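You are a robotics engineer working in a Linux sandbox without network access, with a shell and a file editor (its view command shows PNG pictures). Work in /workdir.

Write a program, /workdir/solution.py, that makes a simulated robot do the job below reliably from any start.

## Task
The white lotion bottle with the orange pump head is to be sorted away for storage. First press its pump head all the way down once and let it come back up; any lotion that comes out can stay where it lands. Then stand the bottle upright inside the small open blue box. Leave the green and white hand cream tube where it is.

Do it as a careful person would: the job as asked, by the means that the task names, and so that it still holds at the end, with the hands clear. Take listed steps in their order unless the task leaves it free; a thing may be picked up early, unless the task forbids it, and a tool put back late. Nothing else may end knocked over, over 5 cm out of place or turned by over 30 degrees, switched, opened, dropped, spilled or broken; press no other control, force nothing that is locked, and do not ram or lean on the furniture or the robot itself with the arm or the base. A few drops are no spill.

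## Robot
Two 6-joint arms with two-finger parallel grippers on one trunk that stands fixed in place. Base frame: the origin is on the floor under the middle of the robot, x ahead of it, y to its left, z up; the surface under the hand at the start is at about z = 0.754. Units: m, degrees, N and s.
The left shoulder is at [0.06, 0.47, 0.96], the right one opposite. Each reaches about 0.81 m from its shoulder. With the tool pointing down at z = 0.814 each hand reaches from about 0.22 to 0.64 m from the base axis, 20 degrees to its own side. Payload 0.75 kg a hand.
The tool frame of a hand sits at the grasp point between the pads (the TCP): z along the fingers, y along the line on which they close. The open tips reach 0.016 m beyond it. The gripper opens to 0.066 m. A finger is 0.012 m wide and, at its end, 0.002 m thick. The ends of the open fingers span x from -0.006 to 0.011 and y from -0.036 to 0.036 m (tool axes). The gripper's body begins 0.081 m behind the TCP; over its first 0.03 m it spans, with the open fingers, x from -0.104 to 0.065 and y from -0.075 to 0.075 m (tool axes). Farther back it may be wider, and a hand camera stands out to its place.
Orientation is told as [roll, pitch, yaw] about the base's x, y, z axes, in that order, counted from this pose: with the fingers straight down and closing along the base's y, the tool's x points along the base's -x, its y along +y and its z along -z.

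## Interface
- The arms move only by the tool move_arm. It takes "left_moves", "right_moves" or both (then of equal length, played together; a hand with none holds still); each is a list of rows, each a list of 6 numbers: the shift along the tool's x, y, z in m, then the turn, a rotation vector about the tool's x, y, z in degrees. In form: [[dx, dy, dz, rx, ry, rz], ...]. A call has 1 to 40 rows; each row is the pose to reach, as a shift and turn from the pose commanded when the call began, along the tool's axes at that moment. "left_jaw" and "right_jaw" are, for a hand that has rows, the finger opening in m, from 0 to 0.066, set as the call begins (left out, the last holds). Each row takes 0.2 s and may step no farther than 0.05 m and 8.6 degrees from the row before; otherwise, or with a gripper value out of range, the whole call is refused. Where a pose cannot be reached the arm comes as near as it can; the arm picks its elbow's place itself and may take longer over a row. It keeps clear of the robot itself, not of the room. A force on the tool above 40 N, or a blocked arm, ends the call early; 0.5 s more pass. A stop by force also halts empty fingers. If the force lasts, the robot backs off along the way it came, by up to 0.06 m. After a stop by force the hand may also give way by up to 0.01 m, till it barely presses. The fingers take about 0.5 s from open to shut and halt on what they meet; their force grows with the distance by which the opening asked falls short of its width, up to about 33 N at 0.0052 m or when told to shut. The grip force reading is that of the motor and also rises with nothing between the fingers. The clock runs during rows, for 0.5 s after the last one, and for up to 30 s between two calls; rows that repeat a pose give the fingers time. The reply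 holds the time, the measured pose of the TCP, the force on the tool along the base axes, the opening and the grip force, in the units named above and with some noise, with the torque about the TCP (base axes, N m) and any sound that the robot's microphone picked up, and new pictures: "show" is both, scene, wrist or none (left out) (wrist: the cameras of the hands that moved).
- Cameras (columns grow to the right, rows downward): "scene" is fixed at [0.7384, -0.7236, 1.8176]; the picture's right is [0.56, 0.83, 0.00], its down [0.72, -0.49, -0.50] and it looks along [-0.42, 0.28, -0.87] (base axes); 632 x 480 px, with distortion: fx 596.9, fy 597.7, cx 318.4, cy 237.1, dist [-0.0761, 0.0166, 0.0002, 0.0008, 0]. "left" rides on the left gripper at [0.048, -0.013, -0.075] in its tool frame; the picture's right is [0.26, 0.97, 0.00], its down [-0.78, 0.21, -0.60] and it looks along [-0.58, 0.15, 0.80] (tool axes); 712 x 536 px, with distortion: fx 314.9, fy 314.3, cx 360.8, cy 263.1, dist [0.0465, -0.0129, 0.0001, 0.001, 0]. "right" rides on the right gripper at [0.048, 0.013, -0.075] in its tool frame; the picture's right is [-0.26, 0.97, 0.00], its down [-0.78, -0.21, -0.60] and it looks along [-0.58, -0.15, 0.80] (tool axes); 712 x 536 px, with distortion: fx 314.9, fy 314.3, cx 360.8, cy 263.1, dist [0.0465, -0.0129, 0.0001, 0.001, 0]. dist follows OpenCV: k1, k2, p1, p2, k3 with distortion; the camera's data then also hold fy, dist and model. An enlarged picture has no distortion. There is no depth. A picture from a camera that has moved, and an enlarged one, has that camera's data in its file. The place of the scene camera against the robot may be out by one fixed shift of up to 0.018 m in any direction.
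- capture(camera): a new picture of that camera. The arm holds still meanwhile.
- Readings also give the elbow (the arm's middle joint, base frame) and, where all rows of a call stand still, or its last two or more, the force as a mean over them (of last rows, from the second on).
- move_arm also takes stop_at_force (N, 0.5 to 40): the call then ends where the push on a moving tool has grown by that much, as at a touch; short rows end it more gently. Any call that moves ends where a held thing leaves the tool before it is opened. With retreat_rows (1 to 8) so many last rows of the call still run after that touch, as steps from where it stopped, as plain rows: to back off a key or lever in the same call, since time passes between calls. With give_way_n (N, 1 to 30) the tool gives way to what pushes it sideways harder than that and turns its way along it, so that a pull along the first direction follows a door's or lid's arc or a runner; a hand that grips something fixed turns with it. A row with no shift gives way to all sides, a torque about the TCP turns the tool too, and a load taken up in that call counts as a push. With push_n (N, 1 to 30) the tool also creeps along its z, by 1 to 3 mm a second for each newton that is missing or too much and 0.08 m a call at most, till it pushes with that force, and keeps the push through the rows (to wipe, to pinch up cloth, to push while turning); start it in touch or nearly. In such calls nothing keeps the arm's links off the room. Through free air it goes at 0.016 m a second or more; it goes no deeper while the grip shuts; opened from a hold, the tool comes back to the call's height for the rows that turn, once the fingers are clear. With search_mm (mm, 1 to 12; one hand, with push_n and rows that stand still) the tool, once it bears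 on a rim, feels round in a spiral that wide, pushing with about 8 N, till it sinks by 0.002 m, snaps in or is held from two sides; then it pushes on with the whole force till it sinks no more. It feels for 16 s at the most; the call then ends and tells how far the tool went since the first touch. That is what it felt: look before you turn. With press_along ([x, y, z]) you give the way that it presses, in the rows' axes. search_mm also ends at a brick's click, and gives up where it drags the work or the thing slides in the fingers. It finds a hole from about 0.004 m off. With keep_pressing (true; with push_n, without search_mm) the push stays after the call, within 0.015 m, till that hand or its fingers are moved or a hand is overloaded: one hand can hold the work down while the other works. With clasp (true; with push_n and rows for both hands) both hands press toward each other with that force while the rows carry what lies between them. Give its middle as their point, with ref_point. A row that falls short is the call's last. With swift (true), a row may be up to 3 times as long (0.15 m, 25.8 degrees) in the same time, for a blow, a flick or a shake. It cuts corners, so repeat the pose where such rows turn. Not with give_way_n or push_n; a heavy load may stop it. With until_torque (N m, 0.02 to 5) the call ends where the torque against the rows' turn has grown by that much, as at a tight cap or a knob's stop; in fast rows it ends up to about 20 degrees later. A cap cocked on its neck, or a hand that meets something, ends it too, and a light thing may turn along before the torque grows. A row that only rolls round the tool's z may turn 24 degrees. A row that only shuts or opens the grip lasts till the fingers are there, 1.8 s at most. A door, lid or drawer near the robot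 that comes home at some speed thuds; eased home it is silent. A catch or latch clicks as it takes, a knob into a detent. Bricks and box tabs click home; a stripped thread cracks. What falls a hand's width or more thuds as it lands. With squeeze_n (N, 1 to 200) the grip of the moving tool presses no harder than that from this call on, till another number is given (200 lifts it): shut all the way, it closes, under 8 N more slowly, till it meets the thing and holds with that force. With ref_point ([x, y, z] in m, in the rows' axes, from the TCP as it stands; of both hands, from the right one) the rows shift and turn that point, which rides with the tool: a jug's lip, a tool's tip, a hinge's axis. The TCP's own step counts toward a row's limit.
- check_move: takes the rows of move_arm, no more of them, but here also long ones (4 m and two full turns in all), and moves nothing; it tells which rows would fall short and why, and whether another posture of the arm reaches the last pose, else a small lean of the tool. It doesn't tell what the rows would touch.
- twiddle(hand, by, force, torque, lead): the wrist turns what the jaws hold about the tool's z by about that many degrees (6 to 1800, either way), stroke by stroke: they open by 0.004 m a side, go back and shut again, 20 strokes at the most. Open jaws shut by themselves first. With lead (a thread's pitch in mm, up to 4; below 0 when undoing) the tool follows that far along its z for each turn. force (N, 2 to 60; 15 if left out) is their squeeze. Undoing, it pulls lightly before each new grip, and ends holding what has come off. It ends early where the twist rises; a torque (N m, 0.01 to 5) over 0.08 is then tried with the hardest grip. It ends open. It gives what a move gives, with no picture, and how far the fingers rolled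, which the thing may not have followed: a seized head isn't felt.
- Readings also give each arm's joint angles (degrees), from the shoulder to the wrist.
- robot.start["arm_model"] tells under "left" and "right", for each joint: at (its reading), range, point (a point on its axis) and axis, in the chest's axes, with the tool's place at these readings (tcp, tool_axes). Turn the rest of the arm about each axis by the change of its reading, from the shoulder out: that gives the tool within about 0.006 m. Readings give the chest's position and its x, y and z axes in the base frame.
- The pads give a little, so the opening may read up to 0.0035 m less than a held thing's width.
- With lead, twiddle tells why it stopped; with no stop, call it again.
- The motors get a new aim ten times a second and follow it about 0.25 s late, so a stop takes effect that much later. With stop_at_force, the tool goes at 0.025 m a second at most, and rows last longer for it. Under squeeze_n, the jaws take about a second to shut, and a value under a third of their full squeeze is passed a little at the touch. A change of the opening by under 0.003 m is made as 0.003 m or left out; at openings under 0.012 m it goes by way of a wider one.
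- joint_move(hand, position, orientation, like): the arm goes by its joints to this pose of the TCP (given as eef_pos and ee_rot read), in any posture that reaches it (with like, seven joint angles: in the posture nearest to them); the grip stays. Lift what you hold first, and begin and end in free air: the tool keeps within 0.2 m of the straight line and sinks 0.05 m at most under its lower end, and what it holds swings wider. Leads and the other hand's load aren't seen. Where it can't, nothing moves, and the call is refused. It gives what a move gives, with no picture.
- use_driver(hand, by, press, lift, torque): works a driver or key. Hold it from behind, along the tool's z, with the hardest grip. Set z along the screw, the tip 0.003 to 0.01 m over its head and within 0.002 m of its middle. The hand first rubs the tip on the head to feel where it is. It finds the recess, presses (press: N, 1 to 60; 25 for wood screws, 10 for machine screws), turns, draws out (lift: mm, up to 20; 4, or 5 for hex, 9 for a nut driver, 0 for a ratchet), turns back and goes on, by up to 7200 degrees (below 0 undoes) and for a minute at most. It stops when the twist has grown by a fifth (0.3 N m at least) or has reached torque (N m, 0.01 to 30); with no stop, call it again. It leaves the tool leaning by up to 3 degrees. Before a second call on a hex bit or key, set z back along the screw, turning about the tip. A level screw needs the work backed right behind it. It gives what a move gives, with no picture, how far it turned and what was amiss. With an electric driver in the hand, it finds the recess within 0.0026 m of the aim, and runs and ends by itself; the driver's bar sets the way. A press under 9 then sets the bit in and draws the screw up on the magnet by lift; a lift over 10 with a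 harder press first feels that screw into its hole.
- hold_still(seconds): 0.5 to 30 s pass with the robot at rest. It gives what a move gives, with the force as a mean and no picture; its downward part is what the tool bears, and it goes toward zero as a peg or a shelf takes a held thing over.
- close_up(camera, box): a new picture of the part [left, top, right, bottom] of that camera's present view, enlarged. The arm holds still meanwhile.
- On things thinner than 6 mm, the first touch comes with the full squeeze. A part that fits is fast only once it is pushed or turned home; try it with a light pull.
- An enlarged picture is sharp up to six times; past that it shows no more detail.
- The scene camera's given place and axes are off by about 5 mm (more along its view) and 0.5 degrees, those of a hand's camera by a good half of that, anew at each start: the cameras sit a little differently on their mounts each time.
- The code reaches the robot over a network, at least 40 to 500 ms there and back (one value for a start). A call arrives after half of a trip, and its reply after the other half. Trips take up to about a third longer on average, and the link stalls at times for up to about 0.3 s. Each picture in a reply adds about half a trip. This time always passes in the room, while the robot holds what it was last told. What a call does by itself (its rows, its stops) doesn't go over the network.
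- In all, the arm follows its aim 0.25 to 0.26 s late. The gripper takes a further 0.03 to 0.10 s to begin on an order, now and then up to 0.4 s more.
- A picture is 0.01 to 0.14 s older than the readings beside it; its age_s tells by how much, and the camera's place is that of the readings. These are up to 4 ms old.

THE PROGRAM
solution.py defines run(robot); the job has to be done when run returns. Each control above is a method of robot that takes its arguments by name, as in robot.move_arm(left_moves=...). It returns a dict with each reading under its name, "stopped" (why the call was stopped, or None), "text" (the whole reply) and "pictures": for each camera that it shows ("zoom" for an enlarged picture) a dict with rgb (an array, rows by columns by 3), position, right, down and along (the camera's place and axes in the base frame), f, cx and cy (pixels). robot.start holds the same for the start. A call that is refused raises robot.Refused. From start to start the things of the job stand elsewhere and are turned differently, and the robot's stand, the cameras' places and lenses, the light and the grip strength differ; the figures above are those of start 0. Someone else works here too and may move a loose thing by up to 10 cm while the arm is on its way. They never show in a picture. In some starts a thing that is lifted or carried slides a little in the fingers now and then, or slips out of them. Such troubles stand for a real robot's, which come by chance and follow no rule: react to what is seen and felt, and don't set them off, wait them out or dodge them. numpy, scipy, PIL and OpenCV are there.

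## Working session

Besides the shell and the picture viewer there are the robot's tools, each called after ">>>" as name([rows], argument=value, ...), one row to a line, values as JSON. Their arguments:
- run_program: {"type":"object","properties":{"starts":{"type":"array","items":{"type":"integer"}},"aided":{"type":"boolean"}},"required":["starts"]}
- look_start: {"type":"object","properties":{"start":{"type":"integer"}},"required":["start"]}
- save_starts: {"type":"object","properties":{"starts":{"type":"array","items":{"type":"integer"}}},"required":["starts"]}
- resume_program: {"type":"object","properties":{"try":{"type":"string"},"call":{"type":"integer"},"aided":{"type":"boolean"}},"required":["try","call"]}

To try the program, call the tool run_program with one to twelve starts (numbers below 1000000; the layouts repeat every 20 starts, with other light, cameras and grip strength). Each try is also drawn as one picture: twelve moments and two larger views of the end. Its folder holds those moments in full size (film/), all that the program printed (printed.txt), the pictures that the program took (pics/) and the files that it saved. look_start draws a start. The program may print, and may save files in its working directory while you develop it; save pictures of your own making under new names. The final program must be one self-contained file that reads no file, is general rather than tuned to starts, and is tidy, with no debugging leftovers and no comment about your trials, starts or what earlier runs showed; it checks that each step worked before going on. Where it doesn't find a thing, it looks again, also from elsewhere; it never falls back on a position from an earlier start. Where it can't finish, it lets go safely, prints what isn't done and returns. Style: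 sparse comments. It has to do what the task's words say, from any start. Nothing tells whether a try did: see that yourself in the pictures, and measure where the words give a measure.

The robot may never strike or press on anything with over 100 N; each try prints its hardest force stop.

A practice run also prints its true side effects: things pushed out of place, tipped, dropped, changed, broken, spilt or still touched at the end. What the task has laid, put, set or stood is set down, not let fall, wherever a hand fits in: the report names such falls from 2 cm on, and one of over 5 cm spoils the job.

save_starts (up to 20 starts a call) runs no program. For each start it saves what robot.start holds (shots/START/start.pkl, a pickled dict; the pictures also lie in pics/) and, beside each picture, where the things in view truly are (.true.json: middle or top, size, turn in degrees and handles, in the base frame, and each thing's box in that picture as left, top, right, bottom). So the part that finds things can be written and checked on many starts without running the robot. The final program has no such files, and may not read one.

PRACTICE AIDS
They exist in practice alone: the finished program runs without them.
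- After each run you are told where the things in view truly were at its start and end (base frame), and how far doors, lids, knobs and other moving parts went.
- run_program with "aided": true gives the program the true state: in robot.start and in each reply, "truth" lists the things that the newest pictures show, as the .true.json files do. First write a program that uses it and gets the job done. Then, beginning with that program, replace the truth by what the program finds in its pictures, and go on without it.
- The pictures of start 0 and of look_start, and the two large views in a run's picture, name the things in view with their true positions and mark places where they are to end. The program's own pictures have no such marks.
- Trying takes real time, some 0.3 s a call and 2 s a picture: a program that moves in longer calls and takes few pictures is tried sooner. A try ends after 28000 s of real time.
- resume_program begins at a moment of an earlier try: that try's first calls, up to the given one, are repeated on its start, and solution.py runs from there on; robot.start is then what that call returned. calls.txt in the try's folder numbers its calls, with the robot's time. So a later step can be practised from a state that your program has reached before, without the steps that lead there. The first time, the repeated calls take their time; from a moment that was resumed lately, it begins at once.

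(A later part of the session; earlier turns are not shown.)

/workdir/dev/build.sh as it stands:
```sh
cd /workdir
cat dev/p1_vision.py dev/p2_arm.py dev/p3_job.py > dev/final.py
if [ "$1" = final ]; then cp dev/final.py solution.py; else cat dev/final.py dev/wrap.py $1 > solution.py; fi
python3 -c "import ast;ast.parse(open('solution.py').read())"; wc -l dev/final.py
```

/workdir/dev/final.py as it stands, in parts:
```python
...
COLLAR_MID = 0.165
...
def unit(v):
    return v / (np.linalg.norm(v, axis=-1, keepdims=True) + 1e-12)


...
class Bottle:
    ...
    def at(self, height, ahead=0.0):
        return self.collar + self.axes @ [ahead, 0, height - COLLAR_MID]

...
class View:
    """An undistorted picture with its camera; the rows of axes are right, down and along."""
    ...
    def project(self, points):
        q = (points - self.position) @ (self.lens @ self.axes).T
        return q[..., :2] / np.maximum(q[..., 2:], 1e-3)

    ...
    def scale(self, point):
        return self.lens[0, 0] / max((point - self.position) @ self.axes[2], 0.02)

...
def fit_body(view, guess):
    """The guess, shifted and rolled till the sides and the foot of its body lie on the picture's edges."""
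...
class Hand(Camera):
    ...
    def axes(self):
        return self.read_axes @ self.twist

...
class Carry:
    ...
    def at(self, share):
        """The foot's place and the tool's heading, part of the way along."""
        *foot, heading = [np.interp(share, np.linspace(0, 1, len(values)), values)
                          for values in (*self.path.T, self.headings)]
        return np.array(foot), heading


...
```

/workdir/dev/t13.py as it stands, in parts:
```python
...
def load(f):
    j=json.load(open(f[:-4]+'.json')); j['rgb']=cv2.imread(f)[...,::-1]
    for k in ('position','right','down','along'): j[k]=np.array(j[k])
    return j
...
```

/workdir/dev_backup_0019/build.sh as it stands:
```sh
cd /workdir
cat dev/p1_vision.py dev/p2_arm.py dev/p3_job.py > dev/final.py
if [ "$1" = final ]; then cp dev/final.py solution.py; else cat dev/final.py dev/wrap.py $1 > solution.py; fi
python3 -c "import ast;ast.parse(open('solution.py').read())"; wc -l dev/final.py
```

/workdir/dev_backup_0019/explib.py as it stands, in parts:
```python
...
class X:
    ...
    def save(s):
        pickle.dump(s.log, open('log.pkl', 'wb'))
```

View /workdir/runs/048_start39909/film.png

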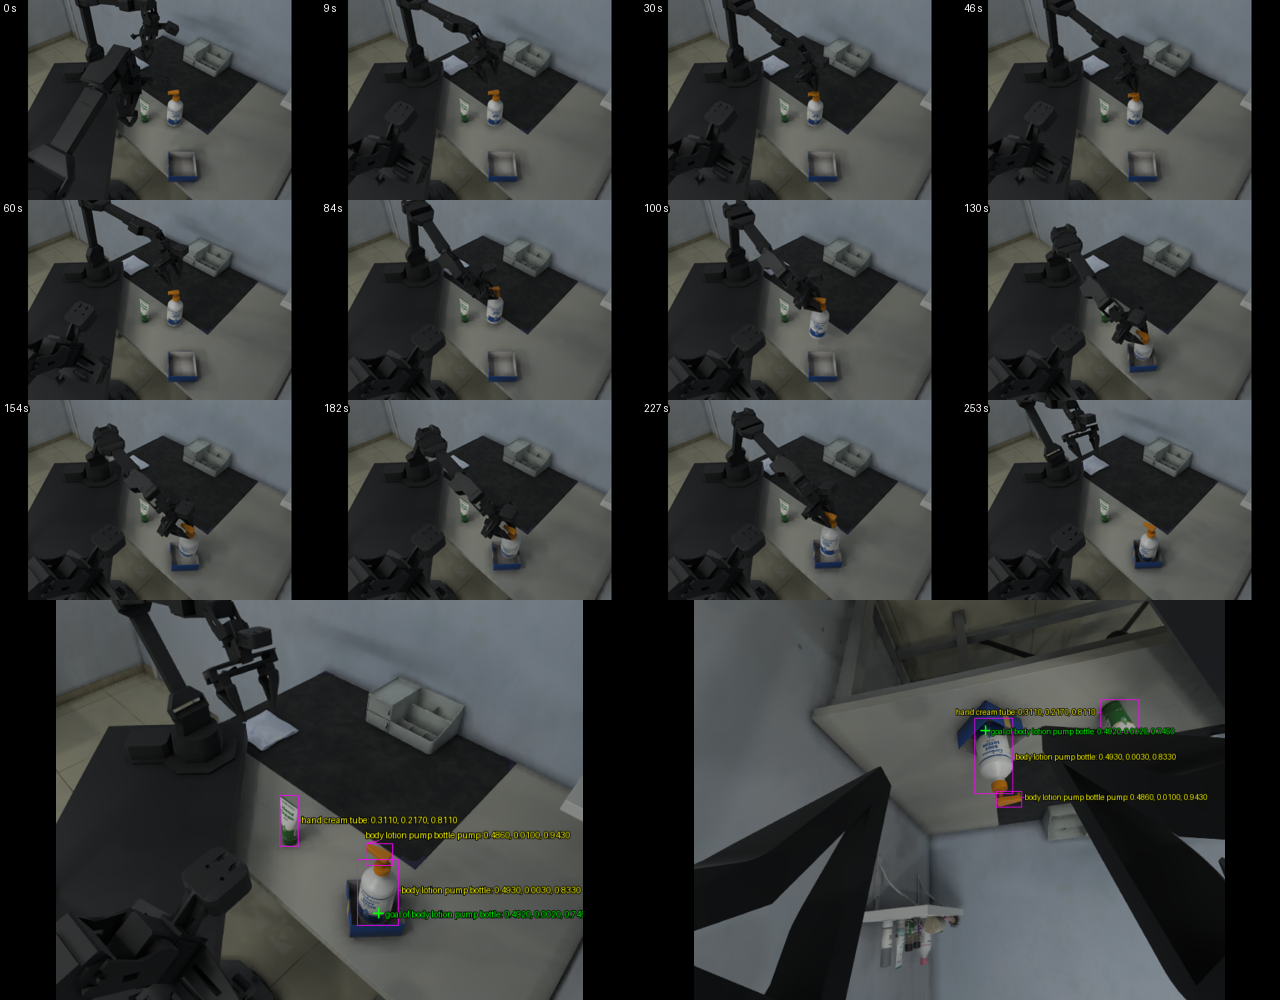

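```bash
cd /workdir/runs/048_start39909 && awk '{printf "%s%s ", $1, substr($4,1,2)}' calls.txt | cut -c300-; ls pics | grep png | sed -n 36,110p | sed 's/.png//' | tr '\n' ' '
```

```text
a 63mo 64mo 65ca 66mo 67ca 68mo 69ca 70mo 71ca 72mo 73ca 74mo 75ca 76mo 77ca 78cl 79cl 80mo 81ca 82mo 83ca 84cl 85cl 86mo 87ca 88cl 89cl 90mo 91ca 92cl 93cl 94cl 95cl 96mo 97ca 98mo 99ca 100mo 101ca 102mo 103ca 104mo 105ca 106mo 107ca 108cl 109cl 110cl 111cl 112mo 113ca 114mo 115ca 116mo 117ca 118cl 119cl 120cl 121cl 122mo 123ca 124mo 125ca 126cl 127cl 128cl 129cl 130mo 131ca 132cl 133cl 134cl 135cl 136mo 137ca 138mo 139ca 140cl 141cl 142cl 143cl 144mo 145ca 146cl 147cl 148cl 149cl 150mo 151mo 152mo 153mo 154mo 155mo 156ca 157mo 158ca 159mo 160ca 161mo 162ca 163mo 164ca 165cl 166cl 167cl 168cl 169mo 170ca 171cl 172cl 173cl 174cl 175mo 176mo 177mo 178mo 179mo 180mo 181ca 182mo 183ca 184mo 185ca 186mo 187ca 188mo 189ca 190cl 191cl 192cl 193cl 194mo 195mo 196mo 197mo 198mo 199mo 200ca 201mo 202ca 203mo 204ca 205mo 206ca 207mo 208ca 209mo 210ca 211cl 212cl 213cl 214cl 215mo 216ca 217mo 218ca 219mo 220ca 221mo 222ca 223mo 224ca 225cl 226cl 227cl 228cl 229mo 230ca 231mo 232ca 233mo 234ca 235mo 236ca 237cl 238cl 239cl 240cl 241mo 242ca 243cl 244cl 245cl 246cl 247mo 248mo 249mo 250mo 251mo 252mo 253mo 254mo 255mo 256mo 257ca 258mo 259ca 260mo 261mo 262ca 263mo 264ca 265ca 266mo 267cl 268cl 269cl 270cl 
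086_left 088_left 090_left 091_zoom 092_zoom 095_left 097_left 098_zoom 099_zoom 102_left 103_zoom 104_zoom 107_left 108_zoom 109_zoom 110_zoom 111_zoom 113_left 116_left 118_left 120_left 123_left 125_left 126_zoom 127_zoom 128_zoom 129_zoom 131_left 134_left 136_left 137_zoom 138_zoom 139_zoom 140_zoom 142_left 145_left 146_zoom 147_zoom 148_zoom 149_zoom 151_left 152_zoom 153_zoom 154_zoom 155_zoom 158_left 160_left 161_zoom 162_zoom 163_zoom 164_zoom 166_left 167_zoom 168_zoom 170_zoom 171_zoom 179_left 181_left 183_left 186_left 188_left 189_zoom 190_zoom 191_zoom 192_zoom 194_left 195_zoom 196_zoom 197_zoom 198_zoom 206_left 209_left 211_left 213_left 215_left 
```

```bash
cd /workdir && sh dev/build.sh
```

```text
1281 dev/final.py
```

>>> run_program(starts=[39909], aided=true)

```text
start 39909: the program ran to its end; ended at 305 s after 316 calls; force stops 1, the hardest at 40 N; side effects: none; picture: runs/050_start39909/film.png
truly, at the start (base frame, m): body lotion pump bottle pump middle [0.446, 0.204, 0.939], slid to -0.0 (shut 0.0, open 0.013); body lotion pump bottle middle [0.456, 0.204, 0.829], turned 5.0 degrees; card box top [0.463, -0.057, 0.745], turned 87.0 degrees; hand cream tube middle [0.311, 0.217, 0.811], turned -46.0 degrees; gift box middle [0.463, -0.057, 0.767], turned 87.0 degrees
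truly, at the end (base frame, m): body lotion pump bottle pump middle [0.477, 0.002, 0.943], slid to -0.0 (shut 0.0, open 0.013); body lotion pump bottle middle [0.485, -0.002, 0.833], turned -25.0 degrees; card box top [0.484, -0.015, 0.745], turned 88.0 degrees; hand cream tube middle [0.311, 0.217, 0.811], turned -46.0 degrees
truly, parts that move: body lotion pump bottle pump slides from 0 (shut) to 13 (open) mm: -0 at the start, -0 to 13 on the way, -0 at the end; binder clip jaw turns from 0 (shut) to 40 (open) degrees: -0 at the start, -0 to -0 on the way, -0 at the end
Trying again: the bottle slipped out of the fingers
Trying again: the bottle slipped out of the fingers
maxF 37 cpu 29 peels 0 presses 1 presslean 1.6 lean 14.4 later sunk 0.0 rim [10.4 20.5] final [ 1.  13.  -0.3]
```

```bash
cd /workdir/runs/048_start39909 && python3 - <<'E'
from PIL import Image, ImageDraw
import glob,json,numpy as np
fs=['167_zoom','168_zoom','170_zoom','171_zoom','195_zoom','196_zoom','197_zoom','198_zoom']
W=Image.new('RGB',(1280,480))
for i,f in enumerate(fs):
    W.paste(Image.open('pics/'+f+'.png').resize((320,240)),(320*(i%4),240*(i//4)))
W.save('/workdir/dev/m389.png')
for f in sorted(glob.glob('pics/*_left.json')):
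    if int(f[5:8])>=123: print(f[5:8],(np.array(json.load(open(f))['position'])*1000).round().astype(int),end='; ')
E
```

```text
123 [364 -17 995]; 125 [367 -24 996]; 131 [370 -21 980]; 134 [368 -21 979]; 136 [367 -19 992]; 142 [ 366  -28 1020]; 145 [369 -31 994]; 151 [371 -33 989]; 158 [368 -13 963]; 160 [370 -11 985]; 166 [377   4 986]; 179 [385  -5 934]; 181 [382  -3 947]; 183 [385  -9 981]; 186 [386  -9 997]; 188 [385  -6 986]; 194 [392   0 985]; 206 [397  -4 942]; 209 [395  -1 952]; 211 [397  -7 991]; 213 [396  -3 979]; 215 [396  -2 988]; 227 [406   0 944]; 229 [404   3 954]; 232 [406  -1 979]; 234 [406  -3 984]; 236 [406  -2 995]; 238 [403   2 990]; 244 [404  43 987]; 247 [407  41 994]; 249 [409  38 988]; 251 [410  38 986]; 253 [410  38 986]; 259 [414  41 986]; 261 [408  42 974]; 264 [410  43 992]; 266 [405  44 990]; 272 [401  44 995]; 289 [402  40 935]; 291 [400  44 928]; 294 [388  51 949]; 296 [ 333   87 1015]; 297 [ 333   87 1015]; 
```

View /workdir/dev/m389.png

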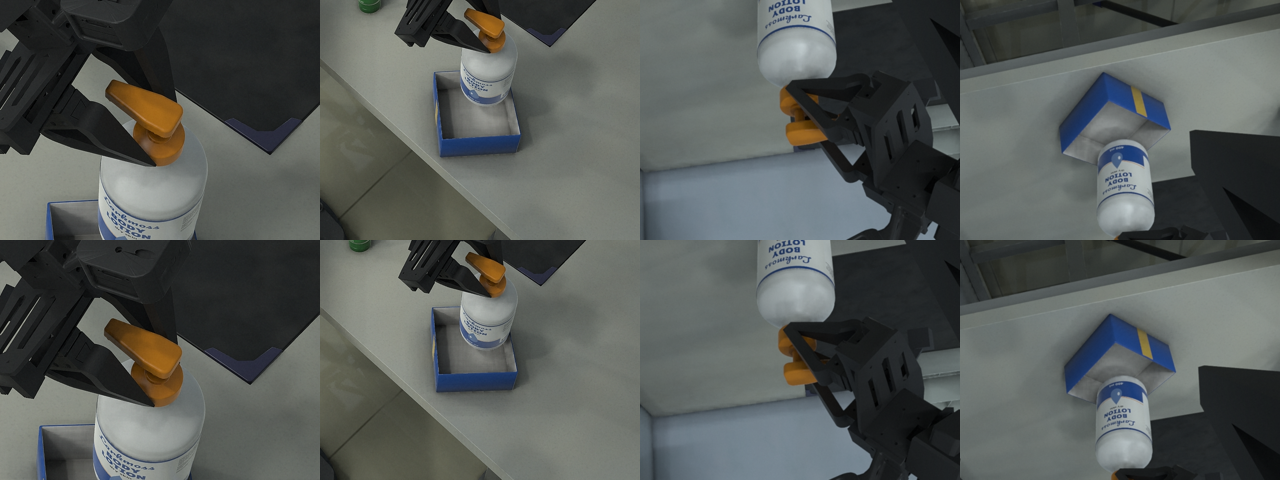

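```bash
cd /workdir && awk '/^enter_box/{f=1} f' runs/050_start39909/trace.txt | awk '/^locate_box/{g=1} g{print} /= locate_box/{g=0} /^lower/{print; exit}' | sed 's/  */ /g' | cut -c1-150 | tail -26; tail -1 runs/050_start39909/trace.txt; grep -m3 "= locate_box" runs/050_start39909/trace.txt; sed -n '/^def fit_body/,/^def [a-z]*_[a-z]*(.*):$/p' dev/p1_vision.py | head -50
```

```text
 = locate_box collar err [-8.9 -7.5 7.7] foot err [-15.2 -30.1 9.4] FUSED [ 6.1 18.9]
locate_box 
 #177 pump q0.57 [455.8 -64.7 968.3] lean 2.1 sunk 0.0 err [-8.6 -6.5 3.2]
 #178 body q0.35 [ 0. -11.3 -5.9]
 #178 box q0.63 [452.7 -58.7 742.3] from [ 34.5 -46.9 156.9] err [-10.3 -1.7] relerr [ 5.3 28.3]
 #179 pump q0.58 [463.2 -60.7 969.7] lean 6.4 sunk -0.0 err [-1.3 -2.5 4.6]
 #180 body q0.62 [ 8.7 7.1 12.8]
 #180 box q0.44 [454.1 -79.7 742.3] from [ 17.4 -32.8 113.3] err [ -8.9 -22.7] relerr [6.7 7.3]
 = locate_box collar err [-8.4 -8.3 7.9] foot err [-15.7 -30. 6.7] FUSED [7.5 9.2]
locate_box 
 #183 pump q0.75 [454.5 -75.1 974.1] lean 5.6 sunk 0.0 err [-8.2 -5.6 6.5]
 #184 body q0.38 [-7.9 -5.5 -3.9]
 #184 box q0.60 [452.4 -60.4 741.1] from [ 34.3 -47.4 157.4] err [-10.6 -3.4] relerr [14.1 34.1]
 #185 pump q0.58 [461.8 -71.6 971.3] lean 7.3 sunk 0.0 err [-0.8 -2. 3.7]
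 #186 body q0.54 [11.7 9.9 17. ]
 #186 box q0.44 [448. -85.2 741.1] from [ 17.1 -33.1 112.9] err [-15. -28.2] relerr [9.8 9.3]
 = locate_box collar err [-8.5 -8.2 7.6] foot err [-24.8 -37.5 6.1] FUSED [16.8 28.1]
locate_box 
 #193 pump q0.46 [454.3 -70.6 975.2] lean 1.4 sunk 0.0 err [-10.4 -13.8 17.3]
 #194 body q0.32 [ 8. 22.4 13.5]
 #194 box q0.54 [457. -39.3 729.7] from [ 34.5 -46.7 156. ] err [-9. 2.7] relerr [16.2 41.6]
 #195 pump q0.58 [463.6 -61. 961. ] lean 11.3 sunk 0.0 err [-1.2 -4.2 3.1]
 #196 body q0.62 [12.8 10.4 18.6]
 #196 box q0.38 [455.8 -65.9 729.7] from [ 17. -33.1 112.7] err [-10.2 -23.9] relerr [15. 15.]
 = locate_box collar err [-9.6 -9. 7. ] foot err [-25.1 -38.9 3.6] FUSED [16.9 18.4]
lower 
mount [array([-1.4, -1.9, -3.2]), array([-1.4, -0.1,  0.6])] twist [array([-2.2,  2.5,  1.6]), array([ 1.7, -0.8, -2. ])]
  = locate_box collar err [-2.4 -1.5  7.5] foot err [-2.4 -1.5  7.5] FUSED [-3.9  4.5]
  = locate_box collar err [ -8.4 -10.8   3.6] foot err [-8.3 -9.2  3.6] FUSED [-3.6  3.6]
  = locate_box collar err [ -9.5 -10.7   4. ] foot err [ -9.5 -10.7   4. ] FUSED [-2.4  5.8]
def fit_body(view, guess):
    """The guess, shifted and rolled till the sides and the foot of its body lie on the picture's edges."""
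    foot = guess.at(0)
    scale, origin = view.scale(foot), view.project(foot) @ [1, 1j]
    points, directions, on_foot = body_outline(view, guess)
    field = edge_field(view, max(1.0, 0.001 * scale))
    place, warp, quality = origin, 1 + 0j, 0.0
    for reach, step, swing, twist, zoom in ((0.028, 0.002, 10, 2, 0.04), (0.003, 0.0005, 1.5, 0.5, 0.015)):
        soft = cv2.GaussianBlur(np.dstack([field.real, field.imag]), (0, 0), 0.6 * step * scale) @ [1, 1j]
        places = place + grid((reach, step), (reach, step)) @ [scale, 1j * scale]
        found = []
        for roll, grow in grid((swing, twist), (2 * zoom, zoom)):
            trial = warp * np.exp(grow + 1j * np.radians(roll))
            pixels = places[:, None] + trial * (points - origin)
            match = (sample(soft, np.dstack([pixels.real, pixels.imag])) * directions).real
            score = np.sqrt(match[:, on_foot].mean(1).clip(0) * match[:, ~on_foot].mean(1).clip(0))
            found.append((score.max(), places[score.argmax()], trial))
        quality, place, warp = max(found, key=lambda option: option[0])
    ray = view.ray([place.real, place.imag])
    axes = turn(np.angle(warp) * ray) @ guess.axes
    foot = view.position + ray * np.linalg.norm(foot - view.position)
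    return Bottle(foot + COLLAR_MID * axes[:, 2], axes, quality=float(quality))


def box_marks(view, centre, yaw, gap):
```

```bash
cd /workdir && awk '{ if (match($0,/^  #[0-9]+/)) n=substr($0,4,RLENGTH-3)+0; if (n>=135 && n<=176) print }' runs/050_start39909/trace.txt | grep -E "= (inspect|check_grip|locate_box)|body|^take|^enter|^carry" | sed 's/  */ /g' | cut -c1-120 | tail -22; sed -n '/^def body_outline/,/^def fit_body/p' dev/p1_vision.py | head -30; ls dev/t*.py | tr '\n' ' '; grep -l "'body'" dev/t*.py
```

```text
 = check_grip collar err [-8.9 -9.6 4.7] foot err [-10.1 -11.4 4.6] 
 = check_grip collar err [-9.1 -9.5 4.8] foot err [ -8.5 -11.6 4.8] 
 = locate_box collar err [-9.1 -9.5 4.8] foot err [ -8.5 -11.6 4.8] FUSED [-4.1 6. ]
 = check_grip collar err [-9.4 -9.8 5.5] foot err [ -8.1 -10.1 5.6] 
 = check_grip collar err [-9.4 -9.6 5.4] foot err [ -8.6 -10. 5.4] 
 = locate_box collar err [-9.4 -9.6 5.4] foot err [ -8.6 -10. 5.4] FUSED [-3.3 4.4]
 = check_grip collar err [-9.3 -9.4 5.2] foot err [ -8. -10.3 5.2] 
enter_box 
 = locate_box collar err [-9.3 -9.4 5.2] foot err [ -8. -10.3 5.2] FUSED [-3.3 4.6]
 = check_grip collar err [-7.9 -8.7 6.4] foot err [ -7.6 -11. 6.3] 
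 = check_grip collar err [-8.1 -8.4 6.4] foot err [ -7.9 -10.8 6.4] 
 = check_grip collar err [-8.9 -7.9 7. ] foot err [ -6.9 -10. 7.1] 
 = check_grip collar err [-8.7 -7.3 7.4] foot err [-7.8 -9.8 7.4] 
 = check_grip collar err [-8.1 -7. 7.3] foot err [-6.9 -9. 7.3] 
 #166 body q0.53 [-4.2 3.4 1.3]
 #168 body q0.67 [3.2 1.7 3.9]
 = locate_box collar err [-8.3 -6.9 7.2] foot err [-11.1 -4.7 7.3] FUSED [-0.3 0.8]
 = check_grip collar err [-9.1 -6.7 7.4] foot err [-11.1 -5.2 7.4] 
 #172 body q0.40 [ -3.6 -18.9 -10.5]
 #174 body q0.59 [ 7.2 8.1 12.1]
 = locate_box collar err [-8.9 -7.5 7.7] foot err [-15.2 -30.1 9.4] FUSED [ 6.1 18.9]
 = check_grip collar err [-8.4 -8.3 7.9] foot err [-15.7 -30. 6.7] 
def body_outline(view, bottle):
    """Complex pixels along the body's sides and foot, the edges' directions there, and which are on the foot."""
    corners = view.project(bottle.place(BODY))
    order = cv2.convexHull(corners.astype(np.float32), returnPoints=False)[:, 0]
    corners, low = corners @ [1, 1j], BODY[:, 2] < 0.01 - COLLAR_MID
    marks = []
    for a, b in zip(order, np.roll(order, 1)):
        if low[a] or low[b]:
            edge = corners[b] - corners[a]
            count = int(np.clip(np.ceil(abs(edge) / (0.008 * view.scale(bottle.collar))), 1, 20))
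            marks += [(corners[a] + edge * (k + 0.5) / count, -edge.conjugate() / edge, low[a] and low[b])
                      for k in range(count)]
    return [np.array(column) for column in zip(*marks)]


def fit_body(view, guess):
dev/t1.py dev/t10.py dev/t11.py dev/t12.py dev/t13.py dev/t14.py dev/t15.py dev/t16.py dev/t17.py dev/t18.py dev/t19.py dev/t2.py dev/t20.py dev/t3.py dev/t4.py dev/t5.py dev/t6.py dev/t7.py dev/t8.py dev/t9.py dev/t11.py
dev/t16.py
```

```bash
cd /workdir && cat > dev/t21.py <<'E'
import sys,glob,pickle,os,numpy as np
sys.path.insert(0,'dev')
from final import *
def true(T):
    if ' pump' not in T or 'ottle' not in T: return None
    top = np.array(T[' pump']['handles'][0]); mid = np.array(T['ottle']['centre'])
    return unit(-np.array(T[' pump']['axis']) + unit(top - mid))
out=[]
for p in sorted(glob.glob('runs/*/fits.pkl')):
    d=p.split('/')[1]
    if d<'019' or d[:3] in ('028','023'): continue
    for f in pickle.load(open(p,'rb')):
        if f['kind']!='body': continue
        ax=true(f['truth'])
        if ax is None: continue
        f['ax']=ax; f['run']=d; del f['truth']; out.append(f)
pickle.dump(out,open('dev/bodies.pkl','wb')); print(len(out))
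E
python3 dev/t21.py; cat > dev/t22.py <<'E'
import sys,pickle,numpy as np,cv2
from multiprocessing import Pool
sys.path.insert(0,'dev')
import final
from final import *
cv2.setNumThreads(1)
F=pickle.load(open('dev/bodies.pkl','rb'))
def mk(f):
    v=View(f['picture'],f['position'],f['axes']); v.clear=np.unpackbits(f['clear'])[:v.clear.size].reshape(v.clear.shape)
    return v,Bottle(**f['a'][0])
def one(i):
    f=F[i]; v,g=mk(f); t=g.collar-COLLAR_MID*f['ax']; r=fit_body(v,g); s=v.scale(t)
    e=lambda p: np.linalg.norm(v.project(p)-v.project(t))/s*1000
    return i,f['position'][2]>1.27,r.quality,e(r.at(0)),e(g.at(0)),np.linalg.norm(r.at(0)-g.at(0))*1000,*r.collar,*r.axes.ravel()
if __name__=='__main__':
    R=np.array(Pool().map(one,range(len(F)))); np.save('dev/bodyres.npy',R)
    for sc in (1,0):
        A=R[(R[:,1]==sc)&np.array([F[int(i)]['run'][:3]!='050' or F[int(i)]['call']<175 for i in R[:,0]])]
        print('scene' if sc else 'hand',len(A),'guess err pct50/90/99/max',np.percentile(A[:,4],[50,90,99,100]).round(1))
        for lo,hi in ((0,.25),(.25,.3),(.3,.36),(.36,.42),(.42,.5),(.5,1)):
            B=A[(A[:,2]>=lo)&(A[:,2]<hi)]
            if len(B): print('  q',lo,hi,'n',len(B),'err med %.1f p90 %.1f max %.1f'%tuple(np.percentile(B[:,3],[50,90,100])),'bad',(B[:,3]>10).sum())
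        print('  bad:',[(F[int(a[0])]['run'],F[int(a[0])]['call'],float(round(a[2],2)),round(a[3]),round(a[4])) for a in A if a[2]>=.33 and a[3]>10][:10])
E
python3 dev/t22.py
```

```text
243
scene 117 guess err pct50/90/99/max [ 3.5  7.6 10.3 10.7]
  q 0 0.25 n 7 err med 38.5 p90 42.4 max 45.3 bad 7
  q 0.25 0.3 n 1 err med 39.4 p90 39.4 max 39.4 bad 1
  q 0.3 0.36 n 2 err med 24.0 p90 40.4 max 44.6 bad 1
  q 0.36 0.42 n 5 err med 2.5 p90 14.7 max 22.1 bad 1
  q 0.42 0.5 n 21 err med 2.1 p90 10.3 max 27.8 bad 3
  q 0.5 1 n 81 err med 2.0 p90 10.0 max 25.9 bad 7
  bad: [('019_start49', 103, 0.49, 10, 6), ('026_start20717', 91, 0.76, 14, 1), ('026_start20717', 97, 0.77, 15, 1), ('026_start21818', 222, 0.67, 26, 5), ('026_start21818', 230, 0.51, 26, 5), ('027_start21818', 151, 0.44, 10, 4), ('027_start21818', 157, 0.45, 28, 3), ('042_start52', 177, 0.56, 11, 9), ('046_start434', 181, 0.56, 25, 3), ('046_start434', 187, 0.52, 26, 3)]
hand 104 guess err pct50/90/99/max [ 1.7  6.7  7.8 17.7]
  q 0.3 0.36 n 1 err med 32.9 p90 32.9 max 32.9 bad 1
  q 0.36 0.42 n 2 err med 31.4 p90 34.5 max 35.3 bad 2
  q 0.42 0.5 n 4 err med 13.3 p90 26.9 max 28.6 bad 2
  q 0.5 1 n 97 err med 2.7 p90 7.3 max 18.8 bad 6
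  bad: [('026_start21818', 158, 0.54, 17, 7), ('026_start21818', 164, 0.52, 16, 7), ('026_start21818', 170, 0.54, 19, 7), ('026_start21818', 178, 0.44, 23, 7), ('026_start21818', 184, 0.44, 29, 6), ('026_start21818', 196, 0.39, 35, 6), ('026_start21818', 208, 0.33, 33, 7), ('026_start21818', 214, 0.42, 28, 7), ('027_start21818', 159, 0.57, 10, 5), ('046_start412', 99, 0.57, 16, 2)]
```

```bash
cd /workdir && wc -l dev/p1_vision.py dev/p2_arm.py dev/p3_job.py && cat dev/p1_vision.py
```

```text
  431 dev/p1_vision.py
  329 dev/p2_arm.py
  521 dev/p3_job.py
 1281 total
"""Press the lotion pump once, then stand the bottle in the blue box."""
from contextlib import suppress
from dataclasses import dataclass, replace
from itertools import product

import cv2
import numpy as np
from scipy.ndimage import map_coordinates
from scipy.optimize import least_squares
from scipy.spatial.transform import Rotation

UP = np.array([0.0, 0.0, 1.0])
TOOL_DOWN = np.diag([-1.0, 1.0, -1.0])
ROUGH_TABLE_Z = 0.75
ROOM_GREY = np.array([0.97, 1.0, 0.98])

# The bottle, in heights above its foot.
HEAD_TOP = 0.205
HEAD_MID = 0.2
COLLAR_MID = 0.165
COLLAR_RADIUS = 0.0162
BODY_RADIUS = 0.036
STROKE = 0.013

BOX_HALF = 0.055
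BOX_HEIGHT = 0.053
BOX_FLOOR = 0.004
TUBE_HEIGHT = 0.14
TUBE_RADIUS = 0.032

JAW_OPEN = 0.066
# Narrow enough for the full squeeze on the collar, too wide to pinch the head of a bottle that slips.
JAW_GRIP = 2 * COLLAR_RADIUS - 0.0064
# A finger's outline in tool axes, y counted from its pad: inner edge, tip, outer ridge.
FINGER = np.array([[-22.6, 5.8, -42.2], [-3.1, 0.7, 15.8], [7.4, 0.9, 16.3], [14.2, 15.3, -17.2]]) / 1000


def unit(v):
    return v / (np.linalg.norm(v, axis=-1, keepdims=True) + 1e-12)


def turn(vector):
    return Rotation.from_rotvec(vector).as_matrix()


def rotvec(matrix):
    return Rotation.from_matrix(matrix).as_rotvec()


def turn_between(a, b):
    axis = np.cross(a, b)
    return turn(unit(axis) * np.arctan2(np.linalg.norm(axis), a @ b))


def flat(v):
    return float(np.hypot(v[0], v[1]))


def bearing(v):
    return float(np.degrees(np.arctan2(v[1], v[0])))


def lathe(profile, x=0.0):
    a = np.linspace(0, 2 * np.pi, 32, endpoint=False)
    return np.vstack([np.c_[x + r * np.cos(a), r * np.sin(a), np.full(32, z)] for r, z in profile])


def head_shape():
    points = []
    for inset, z in ((0.7, 194.7), (0, 195.4), (0, 204.3), (0.7, 205.0)):
        for x, y in ((-10 + inset, 8.3), (-8.5, 9.8 - inset), (4.8, 10.8 - inset),
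                     (36.4, 5 - inset), (37.6 - inset, 3.8)):
            points += [(x, y, z), (x, -y, z)]
    return np.array(points)


def from_collar(*parts_mm):
    return [part / 1000 - COLLAR_MID * UP for part in parts_mm]


# Convex parts about the collar's middle, with the nozzle along x.
FIXED_PARTS = from_collar(lathe([(15.7, 157.9), (16.2, 158.4), (16.2, 171.8), (7, 174.5)]),
                          lathe([(6.8, 172), (6.8, 177.2), (6.3, 177.7)]),
                          lathe([(4, 177), (4, 192)]))
SLIDING_PARTS = from_collar(head_shape(), lathe([(2.6, 188.3), (2.6, 197)], 34.8), lathe([(4, 190), (4, 196)]))
BODY, = from_collar(lathe([(31, 0), (34.5, 2), (36, 6), (36, 118), (35, 125), (32, 131), (17, 150)]))


@dataclass
class Bottle:
    collar: np.ndarray
    axes: np.ndarray
    sunk: float = 0.0
    quality: float = 0.0

    def at(self, height, ahead=0.0):
        return self.collar + self.axes @ [ahead, 0, height - COLLAR_MID]

    def place(self, part):
        return part @ self.axes.T + self.collar

    def pump(self):
        return [self.place(p) for p in FIXED_PARTS + [p - self.sunk * UP for p in SLIDING_PARTS]]

    @property
    def lean(self):
        return float(np.degrees(np.arccos(np.clip(self.axes[2, 2], -1, 1))))


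@dataclass
class Box:
    centre: np.ndarray
    yaw: float
    quality: float

    def gap(self, foot):
        """The room between the walls and a bottle that stands at foot."""
        beyond = np.abs((foot - self.centre) @ turn(self.yaw * UP)) - BOX_HALF
        return flat(np.maximum(beyond, 0)) - BODY_RADIUS


def white_balance(rgb):
    """The gains that turn the brighter half of a wide picture grey."""
    colours = cv2.blur(rgb.astype(np.float32), (5, 5)).reshape(-1, 3) + 1
    bright = colours[colours[:, 1] >= np.median(colours[:, 1])]
    return np.clip(ROOM_GREY / np.median(bright / bright[:, 1:2], 0), 0.7, 1.4).astype(np.float32)


class View:
    """An undistorted picture with its camera; the rows of axes are right, down and along."""

    def __init__(self, picture, position, axes, gains=1):
        self.position, self.axes = position, axes
        self.lens = np.array([[picture["f"], 0, picture["cx"]],
                              [0, picture.get("fy", picture["f"]), picture["cy"]], [0, 0, 1]])
        rgb = np.ascontiguousarray(picture["rgb"])
        self.clear = np.ones(rgb.shape[:2], np.uint8)
        if picture.get("dist") is not None:
            dist = np.array(picture["dist"], float)
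            rgb, self.clear = cv2.undistort(rgb, self.lens, dist), cv2.undistort(self.clear, self.lens, dist)
        self.clear = cv2.erode(self.clear, np.ones((3, 3)), borderValue=0)
        self.rgb = cv2.GaussianBlur(rgb.astype(np.float32) * gains / 255, (0, 0), 0.8)
        self.hue, self.sat, self.val = cv2.split(cv2.cvtColor(self.rgb, cv2.COLOR_RGB2HSV))

    def project(self, points):
        q = (points - self.position) @ (self.lens @ self.axes).T
        return q[..., :2] / np.maximum(q[..., 2:], 1e-3)

    def ray(self, pixel):
        return unit(np.linalg.solve(self.lens, [pixel[0], pixel[1], 1]) @ self.axes)

    def on_level(self, pixel, z):
        ray = self.ray(pixel)
        return self.position + ray * (z - self.position[2]) / min(ray[2], -1e-3)

    def scale(self, point):
        return self.lens[0, 0] / max((point - self.position) @ self.axes[2], 0.02)

    def cover(self, parts, grow=0):
        mask = np.zeros_like(self.clear)
        for part in parts:
            hull = cv2.convexHull(np.clip(self.project(part), -1e4, 1e4).round().astype(np.int32))
            cv2.fillConvexPoly(mask, hull, 1)
            if grow:
                cv2.polylines(mask, [hull], True, 1, 2 * int(np.ceil(grow)))
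        return mask > 0

    def coloured(self, hues, sat, val):
        return (self.hue > hues[0]) & (self.hue < hues[1]) & (self.sat > sat) & (self.val > val) & (self.clear > 0)


def sample(image, pixels):
    return map_coordinates(image, [pixels[..., 1], pixels[..., 0]], order=1, mode="nearest")


def blobs(mask, least):
    """The connected patches of a mask as (mask, middle), largest first."""
    count, labels, stats, middles = cv2.connectedComponentsWithStats(mask.astype(np.uint8))
    order = sorted(range(1, count), key=lambda k: -stats[k, cv2.CC_STAT_AREA])
    return [(labels == k, middles[k]) for k in order[:12] if stats[k, cv2.CC_STAT_AREA] >= least]


def grid(*reach_and_step):
    ticks = [np.arange(-round(r / s), round(r / s) + 1) * s for r, s in reach_and_step]
    return np.stack(np.meshgrid(*ticks), -1).reshape(-1, len(ticks))


def fingers(width):
    return [(FINGER + [0, width / 2, 0]) * [1, side, 1] for side in (1, -1)]


def mount_error(views):
    """The shift of a hand camera that puts the open fingers on their edges, from views given in tool axes."""
    points, tangents, weights = [], [], []
    for side, outline in zip((1, -1), fingers(JAW_OPEN)):
        for k, (count, first, last) in enumerate(((20, 0.1, 0.97), (6, 0.2, 0.8), (16, 0.03, 0.9))):
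            edge = outline[k + 1] - outline[k]
            points += [outline[k] + t * edge for t in np.linspace(first, last, count)]
            tangents += [edge * side * 0.01] * count
            weights += [12 / count] * count
    points, weights, project = np.array(points), np.array(weights), views[0].project
    normals = unit(project(points + tangents) - project(points)) @ [[0, -1], [1, 0]]
    grey = np.max([view.val for view in views], 0)
    soft = cv2.GaussianBlur(np.log(grey + 0.05), (0, 0), 2)
    shifts = grid((0.012, 0.001), (0.009, 0.001), (0.018, 0.0015))
    pixels = project(points - shifts[:, None])
    rise = sample(soft, pixels + 5 * normals) - sample(soft, pixels - 5 * normals)
    best = shifts[np.argmax(np.tanh(2 * rise) @ weights)]
    for reach in (10, 5):
        steps = np.arange(-reach, reach + 0.1, 0.25)
        pixels = project(points - best)
        slope = np.diff(sample(grey, pixels[:, None] + steps[:, None] * normals[:, None]))
        peak = np.maximum(slope - 0.6 * slope.max(1, keepdims=True), 0)
        edges = pixels + normals * (peak @ (steps[:-1] + 0.125) / (peak.sum(1) + 1e-12))[:, None]
        trust = np.clip(slope.max(1) / 0.004 - 0.5, 0, 1) * np.sqrt(weights) * sample(views[0].clear, edges)
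        best = least_squares(lambda x: np.r_[((project(points - x) - edges) * normals).sum(1) * trust, x / 0.008],
                             best + 1e-4, x_scale=0.001, loss="soft_l1", f_scale=0.5).x
    return best


def orange_patches(view):
    mask = view.coloured((15, 39), 0.55, 0.07).astype(np.uint8)
    mask = cv2.morphologyEx(mask, cv2.MORPH_OPEN, np.ones((3, 3)))
    return [(patch, middle) for patch, middle in blobs(mask, 20)
            if np.median(view.hue[patch]) < 37.5 and np.median(view.sat[patch]) > 0.6]


def pump_outline(view, near):
    """The orange mask around a point, and those points of its outline that no finger of this hand borders."""
    reach = 0.06 * view.scale(near)
    patches = [p for p, middle in orange_patches(view) if np.linalg.norm(middle - view.project(near)) < reach]
    if not patches:
        return None, []
    hue, val = np.median(view.hue[patches[0]]), np.median(view.val[patches[0]])
    apart = cv2.distanceTransform((~np.any(patches, 0)).astype(np.uint8), cv2.DIST_L2, 3)
    sheen = (view.rgb[..., 0] - view.rgb[..., 1] > 0.15 * view.val) & view.coloured((5, hue + 3), 0.2, 0.4 * val)
    mask = view.coloured((hue - 14, hue + 7), 0.48, 0.3 * val) & (apart < 4.5)
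    wide = cv2.morphologyEx((sheen & ~mask & (apart < reach / 4)).astype(np.uint8), cv2.MORPH_OPEN, np.ones((3, 3)))
    mask = mask.astype(np.uint8) | wide
    mask = cv2.morphologyEx(cv2.medianBlur(mask, 3), cv2.MORPH_CLOSE, np.ones((3, 3)))
    redness = view.rgb[..., 0] - view.rgb[..., 2]
    free = cv2.erode(view.clear, np.ones((7, 7)))
    steps = np.arange(-3, 3.1, 0.5)
    points = [np.zeros((0, 2))]
    for contour in cv2.findContours(mask, cv2.RETR_EXTERNAL, cv2.CHAIN_APPROX_NONE)[0]:
        if len(contour) < 16:
            continue
        cv2.drawContours(mask, [contour], -1, 1, -1)
        c = contour[:, 0]
        normals = unit((np.roll(c, -3, 0) - np.roll(c, 3, 0)).astype(float)) @ [[0, 1], [-1, 0]]
        fall = np.maximum(-np.diff(sample(redness, c[:, None] + steps[:, None] * normals[:, None])), 0) ** 2
        offset = fall @ (steps[:-1] + 0.25) / (fall.sum(1) + 1e-12)
        points.append((c + offset[:, None] * normals)[free[c[:, 1], c[:, 0]] > 0])
    points = np.vstack(points)
    return mask > 0, points[::max(1, len(points) // 120)]


def outside(view, parts, pixels):
    """How far pixels lie outside the joint outline of convex parts."""
    gaps = []
    for part in parts:
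        q = view.project(part)
        hull = q[cv2.convexHull(q.astype(np.float32), returnPoints=False)[:, 0]]
        normals = unit(np.roll(hull, -1, 0) - hull) @ [[0, -1], [1, 0]]
        gaps.append((pixels @ normals.T - (normals * hull).sum(1)).max(1))
    return np.min(gaps, 0)


def fit_pump(view, guess, shift, lean, any_yaw=False, pressed=False):
    """The bottle whose pump matches the orange outline; shift (m) and lean (degrees) are the guess's doubts."""
    middle = guess.at(0.185)
    mask, pixels = pump_outline(view, middle)
    if len(pixels) < 25:
        return None
    noise = max(0.5, 0.00025 * view.scale(middle))
    doubt = np.r_[np.broadcast_to(shift, 3), np.radians([lean, lean, 60]), 0.02 if pressed else 1e-5]
    lit = (view.clear > 0) & (view.val > 0.45 * np.median(view.val[mask]))

    def bottle(x):
        return Bottle(guess.collar + x[:3], turn([x[3], x[4], 0]) @ guess.axes @ turn(UP * x[5]), guess.sunk + x[6])

    def misfit(x, soft):
        gap = outside(view, bottle(x).pump(), pixels) / (noise * soft)
        knee = np.where(gap > 0, 2.0, 1.0)
        return np.r_[0.5 * np.sign(gap) * knee * np.sqrt(np.log1p((gap / knee) ** 2)), (x - wanted(x)) / doubt]

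    def wanted(x):
        return np.r_[np.zeros(5), x[5] * any_yaw, 0]

    def solve(x, soft, rounds):
        return least_squares(misfit, x, x_scale=[0.005] * 3 + [0.05, 0.05, 0.2, 0.005], args=(soft,),
                             max_nfev=rounds, ftol=1e-3)

    def rated(x):
        found = bottle(solve(solve(x, 3, 12).x, 1, 20).x)
        close = np.mean(np.abs(outside(view, found.pump(), pixels)) < 2.5 * noise)
        drawn = view.cover(found.pump())
        overlap = (drawn & mask).sum() / ((drawn & lit) | mask).sum()
        return replace(found, quality=float(close * overlap))

    start = np.array([1e-3] * 5 + [0.1, 0])
    best = rated(solve(start, 10, 12).x)
    if any_yaw and best.quality < 0.8:
        rough = [solve(start + np.eye(7)[5] * yaw, 10, 10) for yaw in np.radians(np.arange(45, 360, 45))]
        rough.sort(key=lambda result: result.cost)
        best = max([best] + [rated(result.x) for result in rough[:2]], key=lambda found: found.quality)
    return best


def edge_field(view, blur):
    """Edges away from blue print as complex numbers: the size is near 1 on any clear edge, the angle twice its own."""
    red, green, blue = cv2.split(np.log(cv2.GaussianBlur(view.rgb, (0, 0), blur) + 0.03))
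    slopes = [np.gradient(channel) for channel in (green, 1.5 * (blue - red))]
    field = sum((across + 1j * down) ** 2 for down, across in slopes)
    window = np.ones((2 * int(1.5 * blur) + 1,) * 2)
    usable = cv2.erode(view.clear * ~view.coloured((200, 240), 0.35, 0.03), window, iterations=2)
    return field * usable / (cv2.dilate(np.abs(field), window) + 6 * np.median(np.abs(field)) + 1e-9)


def body_outline(view, bottle):
    """Complex pixels along the body's sides and foot, the edges' directions there, and which are on the foot."""
    corners = view.project(bottle.place(BODY))
    order = cv2.convexHull(corners.astype(np.float32), returnPoints=False)[:, 0]
    corners, low = corners @ [1, 1j], BODY[:, 2] < 0.01 - COLLAR_MID
    marks = []
    for a, b in zip(order, np.roll(order, 1)):
        if low[a] or low[b]:
            edge = corners[b] - corners[a]
            count = int(np.clip(np.ceil(abs(edge) / (0.008 * view.scale(bottle.collar))), 1, 20))
            marks += [(corners[a] + edge * (k + 0.5) / count, -edge.conjugate() / edge, low[a] and low[b])
                      for k in range(count)]
    return [np.array(column) for column in zip(*marks)]


def fit_body(view, guess):
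    """The guess, shifted and rolled till the sides and the foot of its body lie on the picture's edges."""
    foot = guess.at(0)
    scale, origin = view.scale(foot), view.project(foot) @ [1, 1j]
    points, directions, on_foot = body_outline(view, guess)
    field = edge_field(view, max(1.0, 0.001 * scale))
    place, warp, quality = origin, 1 + 0j, 0.0
    for reach, step, swing, twist, zoom in ((0.028, 0.002, 10, 2, 0.04), (0.003, 0.0005, 1.5, 0.5, 0.015)):
        soft = cv2.GaussianBlur(np.dstack([field.real, field.imag]), (0, 0), 0.6 * step * scale) @ [1, 1j]
        places = place + grid((reach, step), (reach, step)) @ [scale, 1j * scale]
        found = []
        for roll, grow in grid((swing, twist), (2 * zoom, zoom)):
            trial = warp * np.exp(grow + 1j * np.radians(roll))
            pixels = places[:, None] + trial * (points - origin)
            match = (sample(soft, np.dstack([pixels.real, pixels.imag])) * directions).real
            score = np.sqrt(match[:, on_foot].mean(1).clip(0) * match[:, ~on_foot].mean(1).clip(0))
            found.append((score.max(), places[score.argmax()], trial))
        quality, place, warp = max(found, key=lambda option: option[0])
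    ray = view.ray([place.real, place.imag])
    axes = turn(np.angle(warp) * ray) @ guess.axes
    foot = view.position + ray * np.linalg.norm(foot - view.position)
    return Bottle(foot + COLLAR_MID * axes[:, 2], axes, quality=float(quality))


def box_marks(view, centre, yaw, gap):
    """Weighted points about the box's centre on both sides of its blue walls' edges, and points on its far rim."""
    sight = unit(centre + BOX_HEIGHT / 2 * UP - view.position)
    corners = np.array([[1, 1, 0], [-1, 1, 0], [-1, -1, 0], [1, -1, 0]]) * BOX_HALF @ turn(UP * yaw).T
    sides = (corners + np.roll(corners, 1, 0)) / 2
    facing = (unit(sides) * unit(view.position - centre - sides)).sum(1)
    along = np.linspace(0.05, 0.95, 8)[:, None]
    top = BOX_HEIGHT * UP
    walls, weights, rim = [np.zeros((0, 3))], [], []

    def edge(a, b, inward, depth, weight):
        normal = unit(np.cross(b - a, sight))
        normal *= np.sign(normal @ inward)
        line = a + along * (b - a)
        walls.extend([line + depth * normal, line - gap * normal])
        weights.extend([weight] * len(line) + [-weight] * len(line))

    for k in range(4):
        a, b = corners[k - 1], corners[k]
        if facing[k] > 0.08:
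            depth = min(gap, facing[k] * BOX_HEIGHT / 2)
            edge(a, b, UP, depth, facing[k])
            edge(a * 0.98 + top, b * 0.98 + top, -UP, depth, 1)
            for end, other, neighbour in ((a, b, k - 1), (b, a, (k + 1) % 4)):
                if facing[neighbour] <= 0.08:
                    edge(end, end + top, other - end, gap, 0.5)
        else:
            rim.append((a + along * (b - a)) * 0.99 + top)
    return np.vstack(walls), np.array(weights), np.vstack(rim)


def fit_box(view, guess, reach, bottle=None):
    """The box on the level of the guess, within reach of it, whose edges match the picture's blue best."""
    scale = view.scale(guess)
    usable = view.clear > 0
    if bottle is not None:
        usable &= ~view.cover([bottle.place(BODY)] + bottle.pump(), 0.004 * view.scale(bottle.collar))
    blueness = (view.rgb[..., 2] - view.rgb[..., 0]) / (view.val + 0.04)
    blue = np.clip((blueness - 0.22) / 0.15, 0, 1) * (view.coloured((208, 232), 0.25, 0.05) & usable)
    size = 2 * int(0.002 * scale) + 5
    lines = cv2.morphologyEx(np.maximum(blueness, -0.2), cv2.MORPH_TOPHAT, np.ones((size, size)))
    light = cv2.blur(view.val, (size, size)) > 0.4 * np.percentile(view.val, 90)
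    lines = np.clip((lines - 0.05) / 0.06, 0, 1) * (usable & light & (blueness > -0.03))
    best = Box(np.array(guess, float), 0.0, 0.0)
    for span, step, swing, twist, gap in ((reach, 0.005, 45, 7.5, 0.007), (0.008, 0.002, 9, 3, 0.004),
                                          (0.003, 0.0006, 3, 0.75, 0.002)):
        gap = max(gap, 1.5 / scale)
        wall_map = cv2.GaussianBlur(blue, (0, 0), gap * scale / 2)
        thick = np.ones((2 * int(0.4 * gap * scale) + 1,) * 2)
        rim_map = cv2.GaussianBlur(cv2.dilate(lines, thick), (0, 0), gap * scale / 3)
        rim_map -= cv2.GaussianBlur(rim_map, (0, 0), 2 * gap * scale)
        centres = best.centre + grid((span, step), (span, step), (0, 1))
        found = []
        for yaw in best.yaw + np.radians(np.arange(-swing, swing + 0.1, twist)):
            walls, weights, rim = box_marks(view, best.centre, yaw, gap)
            score = sample(wall_map, view.project(centres[:, None] + walls)) @ weights
            score += 1.5 * sample(rim_map, view.project(centres[:, None] + rim)).sum(1)
            score /= weights[weights > 0].sum() + len(rim)
            found.append(Box(centres[score.argmax()], yaw, float(score.max())))
        best = max(found, key=lambda box: box.quality)
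    return best


def find_tube(view, table_z):
    """Where the tube stands, by its green cap."""
    red, green, blue = cv2.split(cv2.GaussianBlur(view.rgb, (0, 0), 1))
    greenness = (green - np.maximum(red, blue)) / (green + 0.05) * view.clear
    mask = cv2.morphologyEx((greenness > 0.1).astype(np.uint8), cv2.MORPH_CLOSE, np.ones((5, 5)))
    for patch, middle in blobs(mask, 20):
        spot = view.on_level(middle, table_z + 0.025)
        if flat(spot) < 1.2 and greenness[patch].max() > 0.17 and np.sqrt(patch.sum()) / view.scale(spot) < 0.09:
            return spot + 0.015 * unit((spot - view.position) * [1, 1, 0]) - 0.025 * UP
    return None
```

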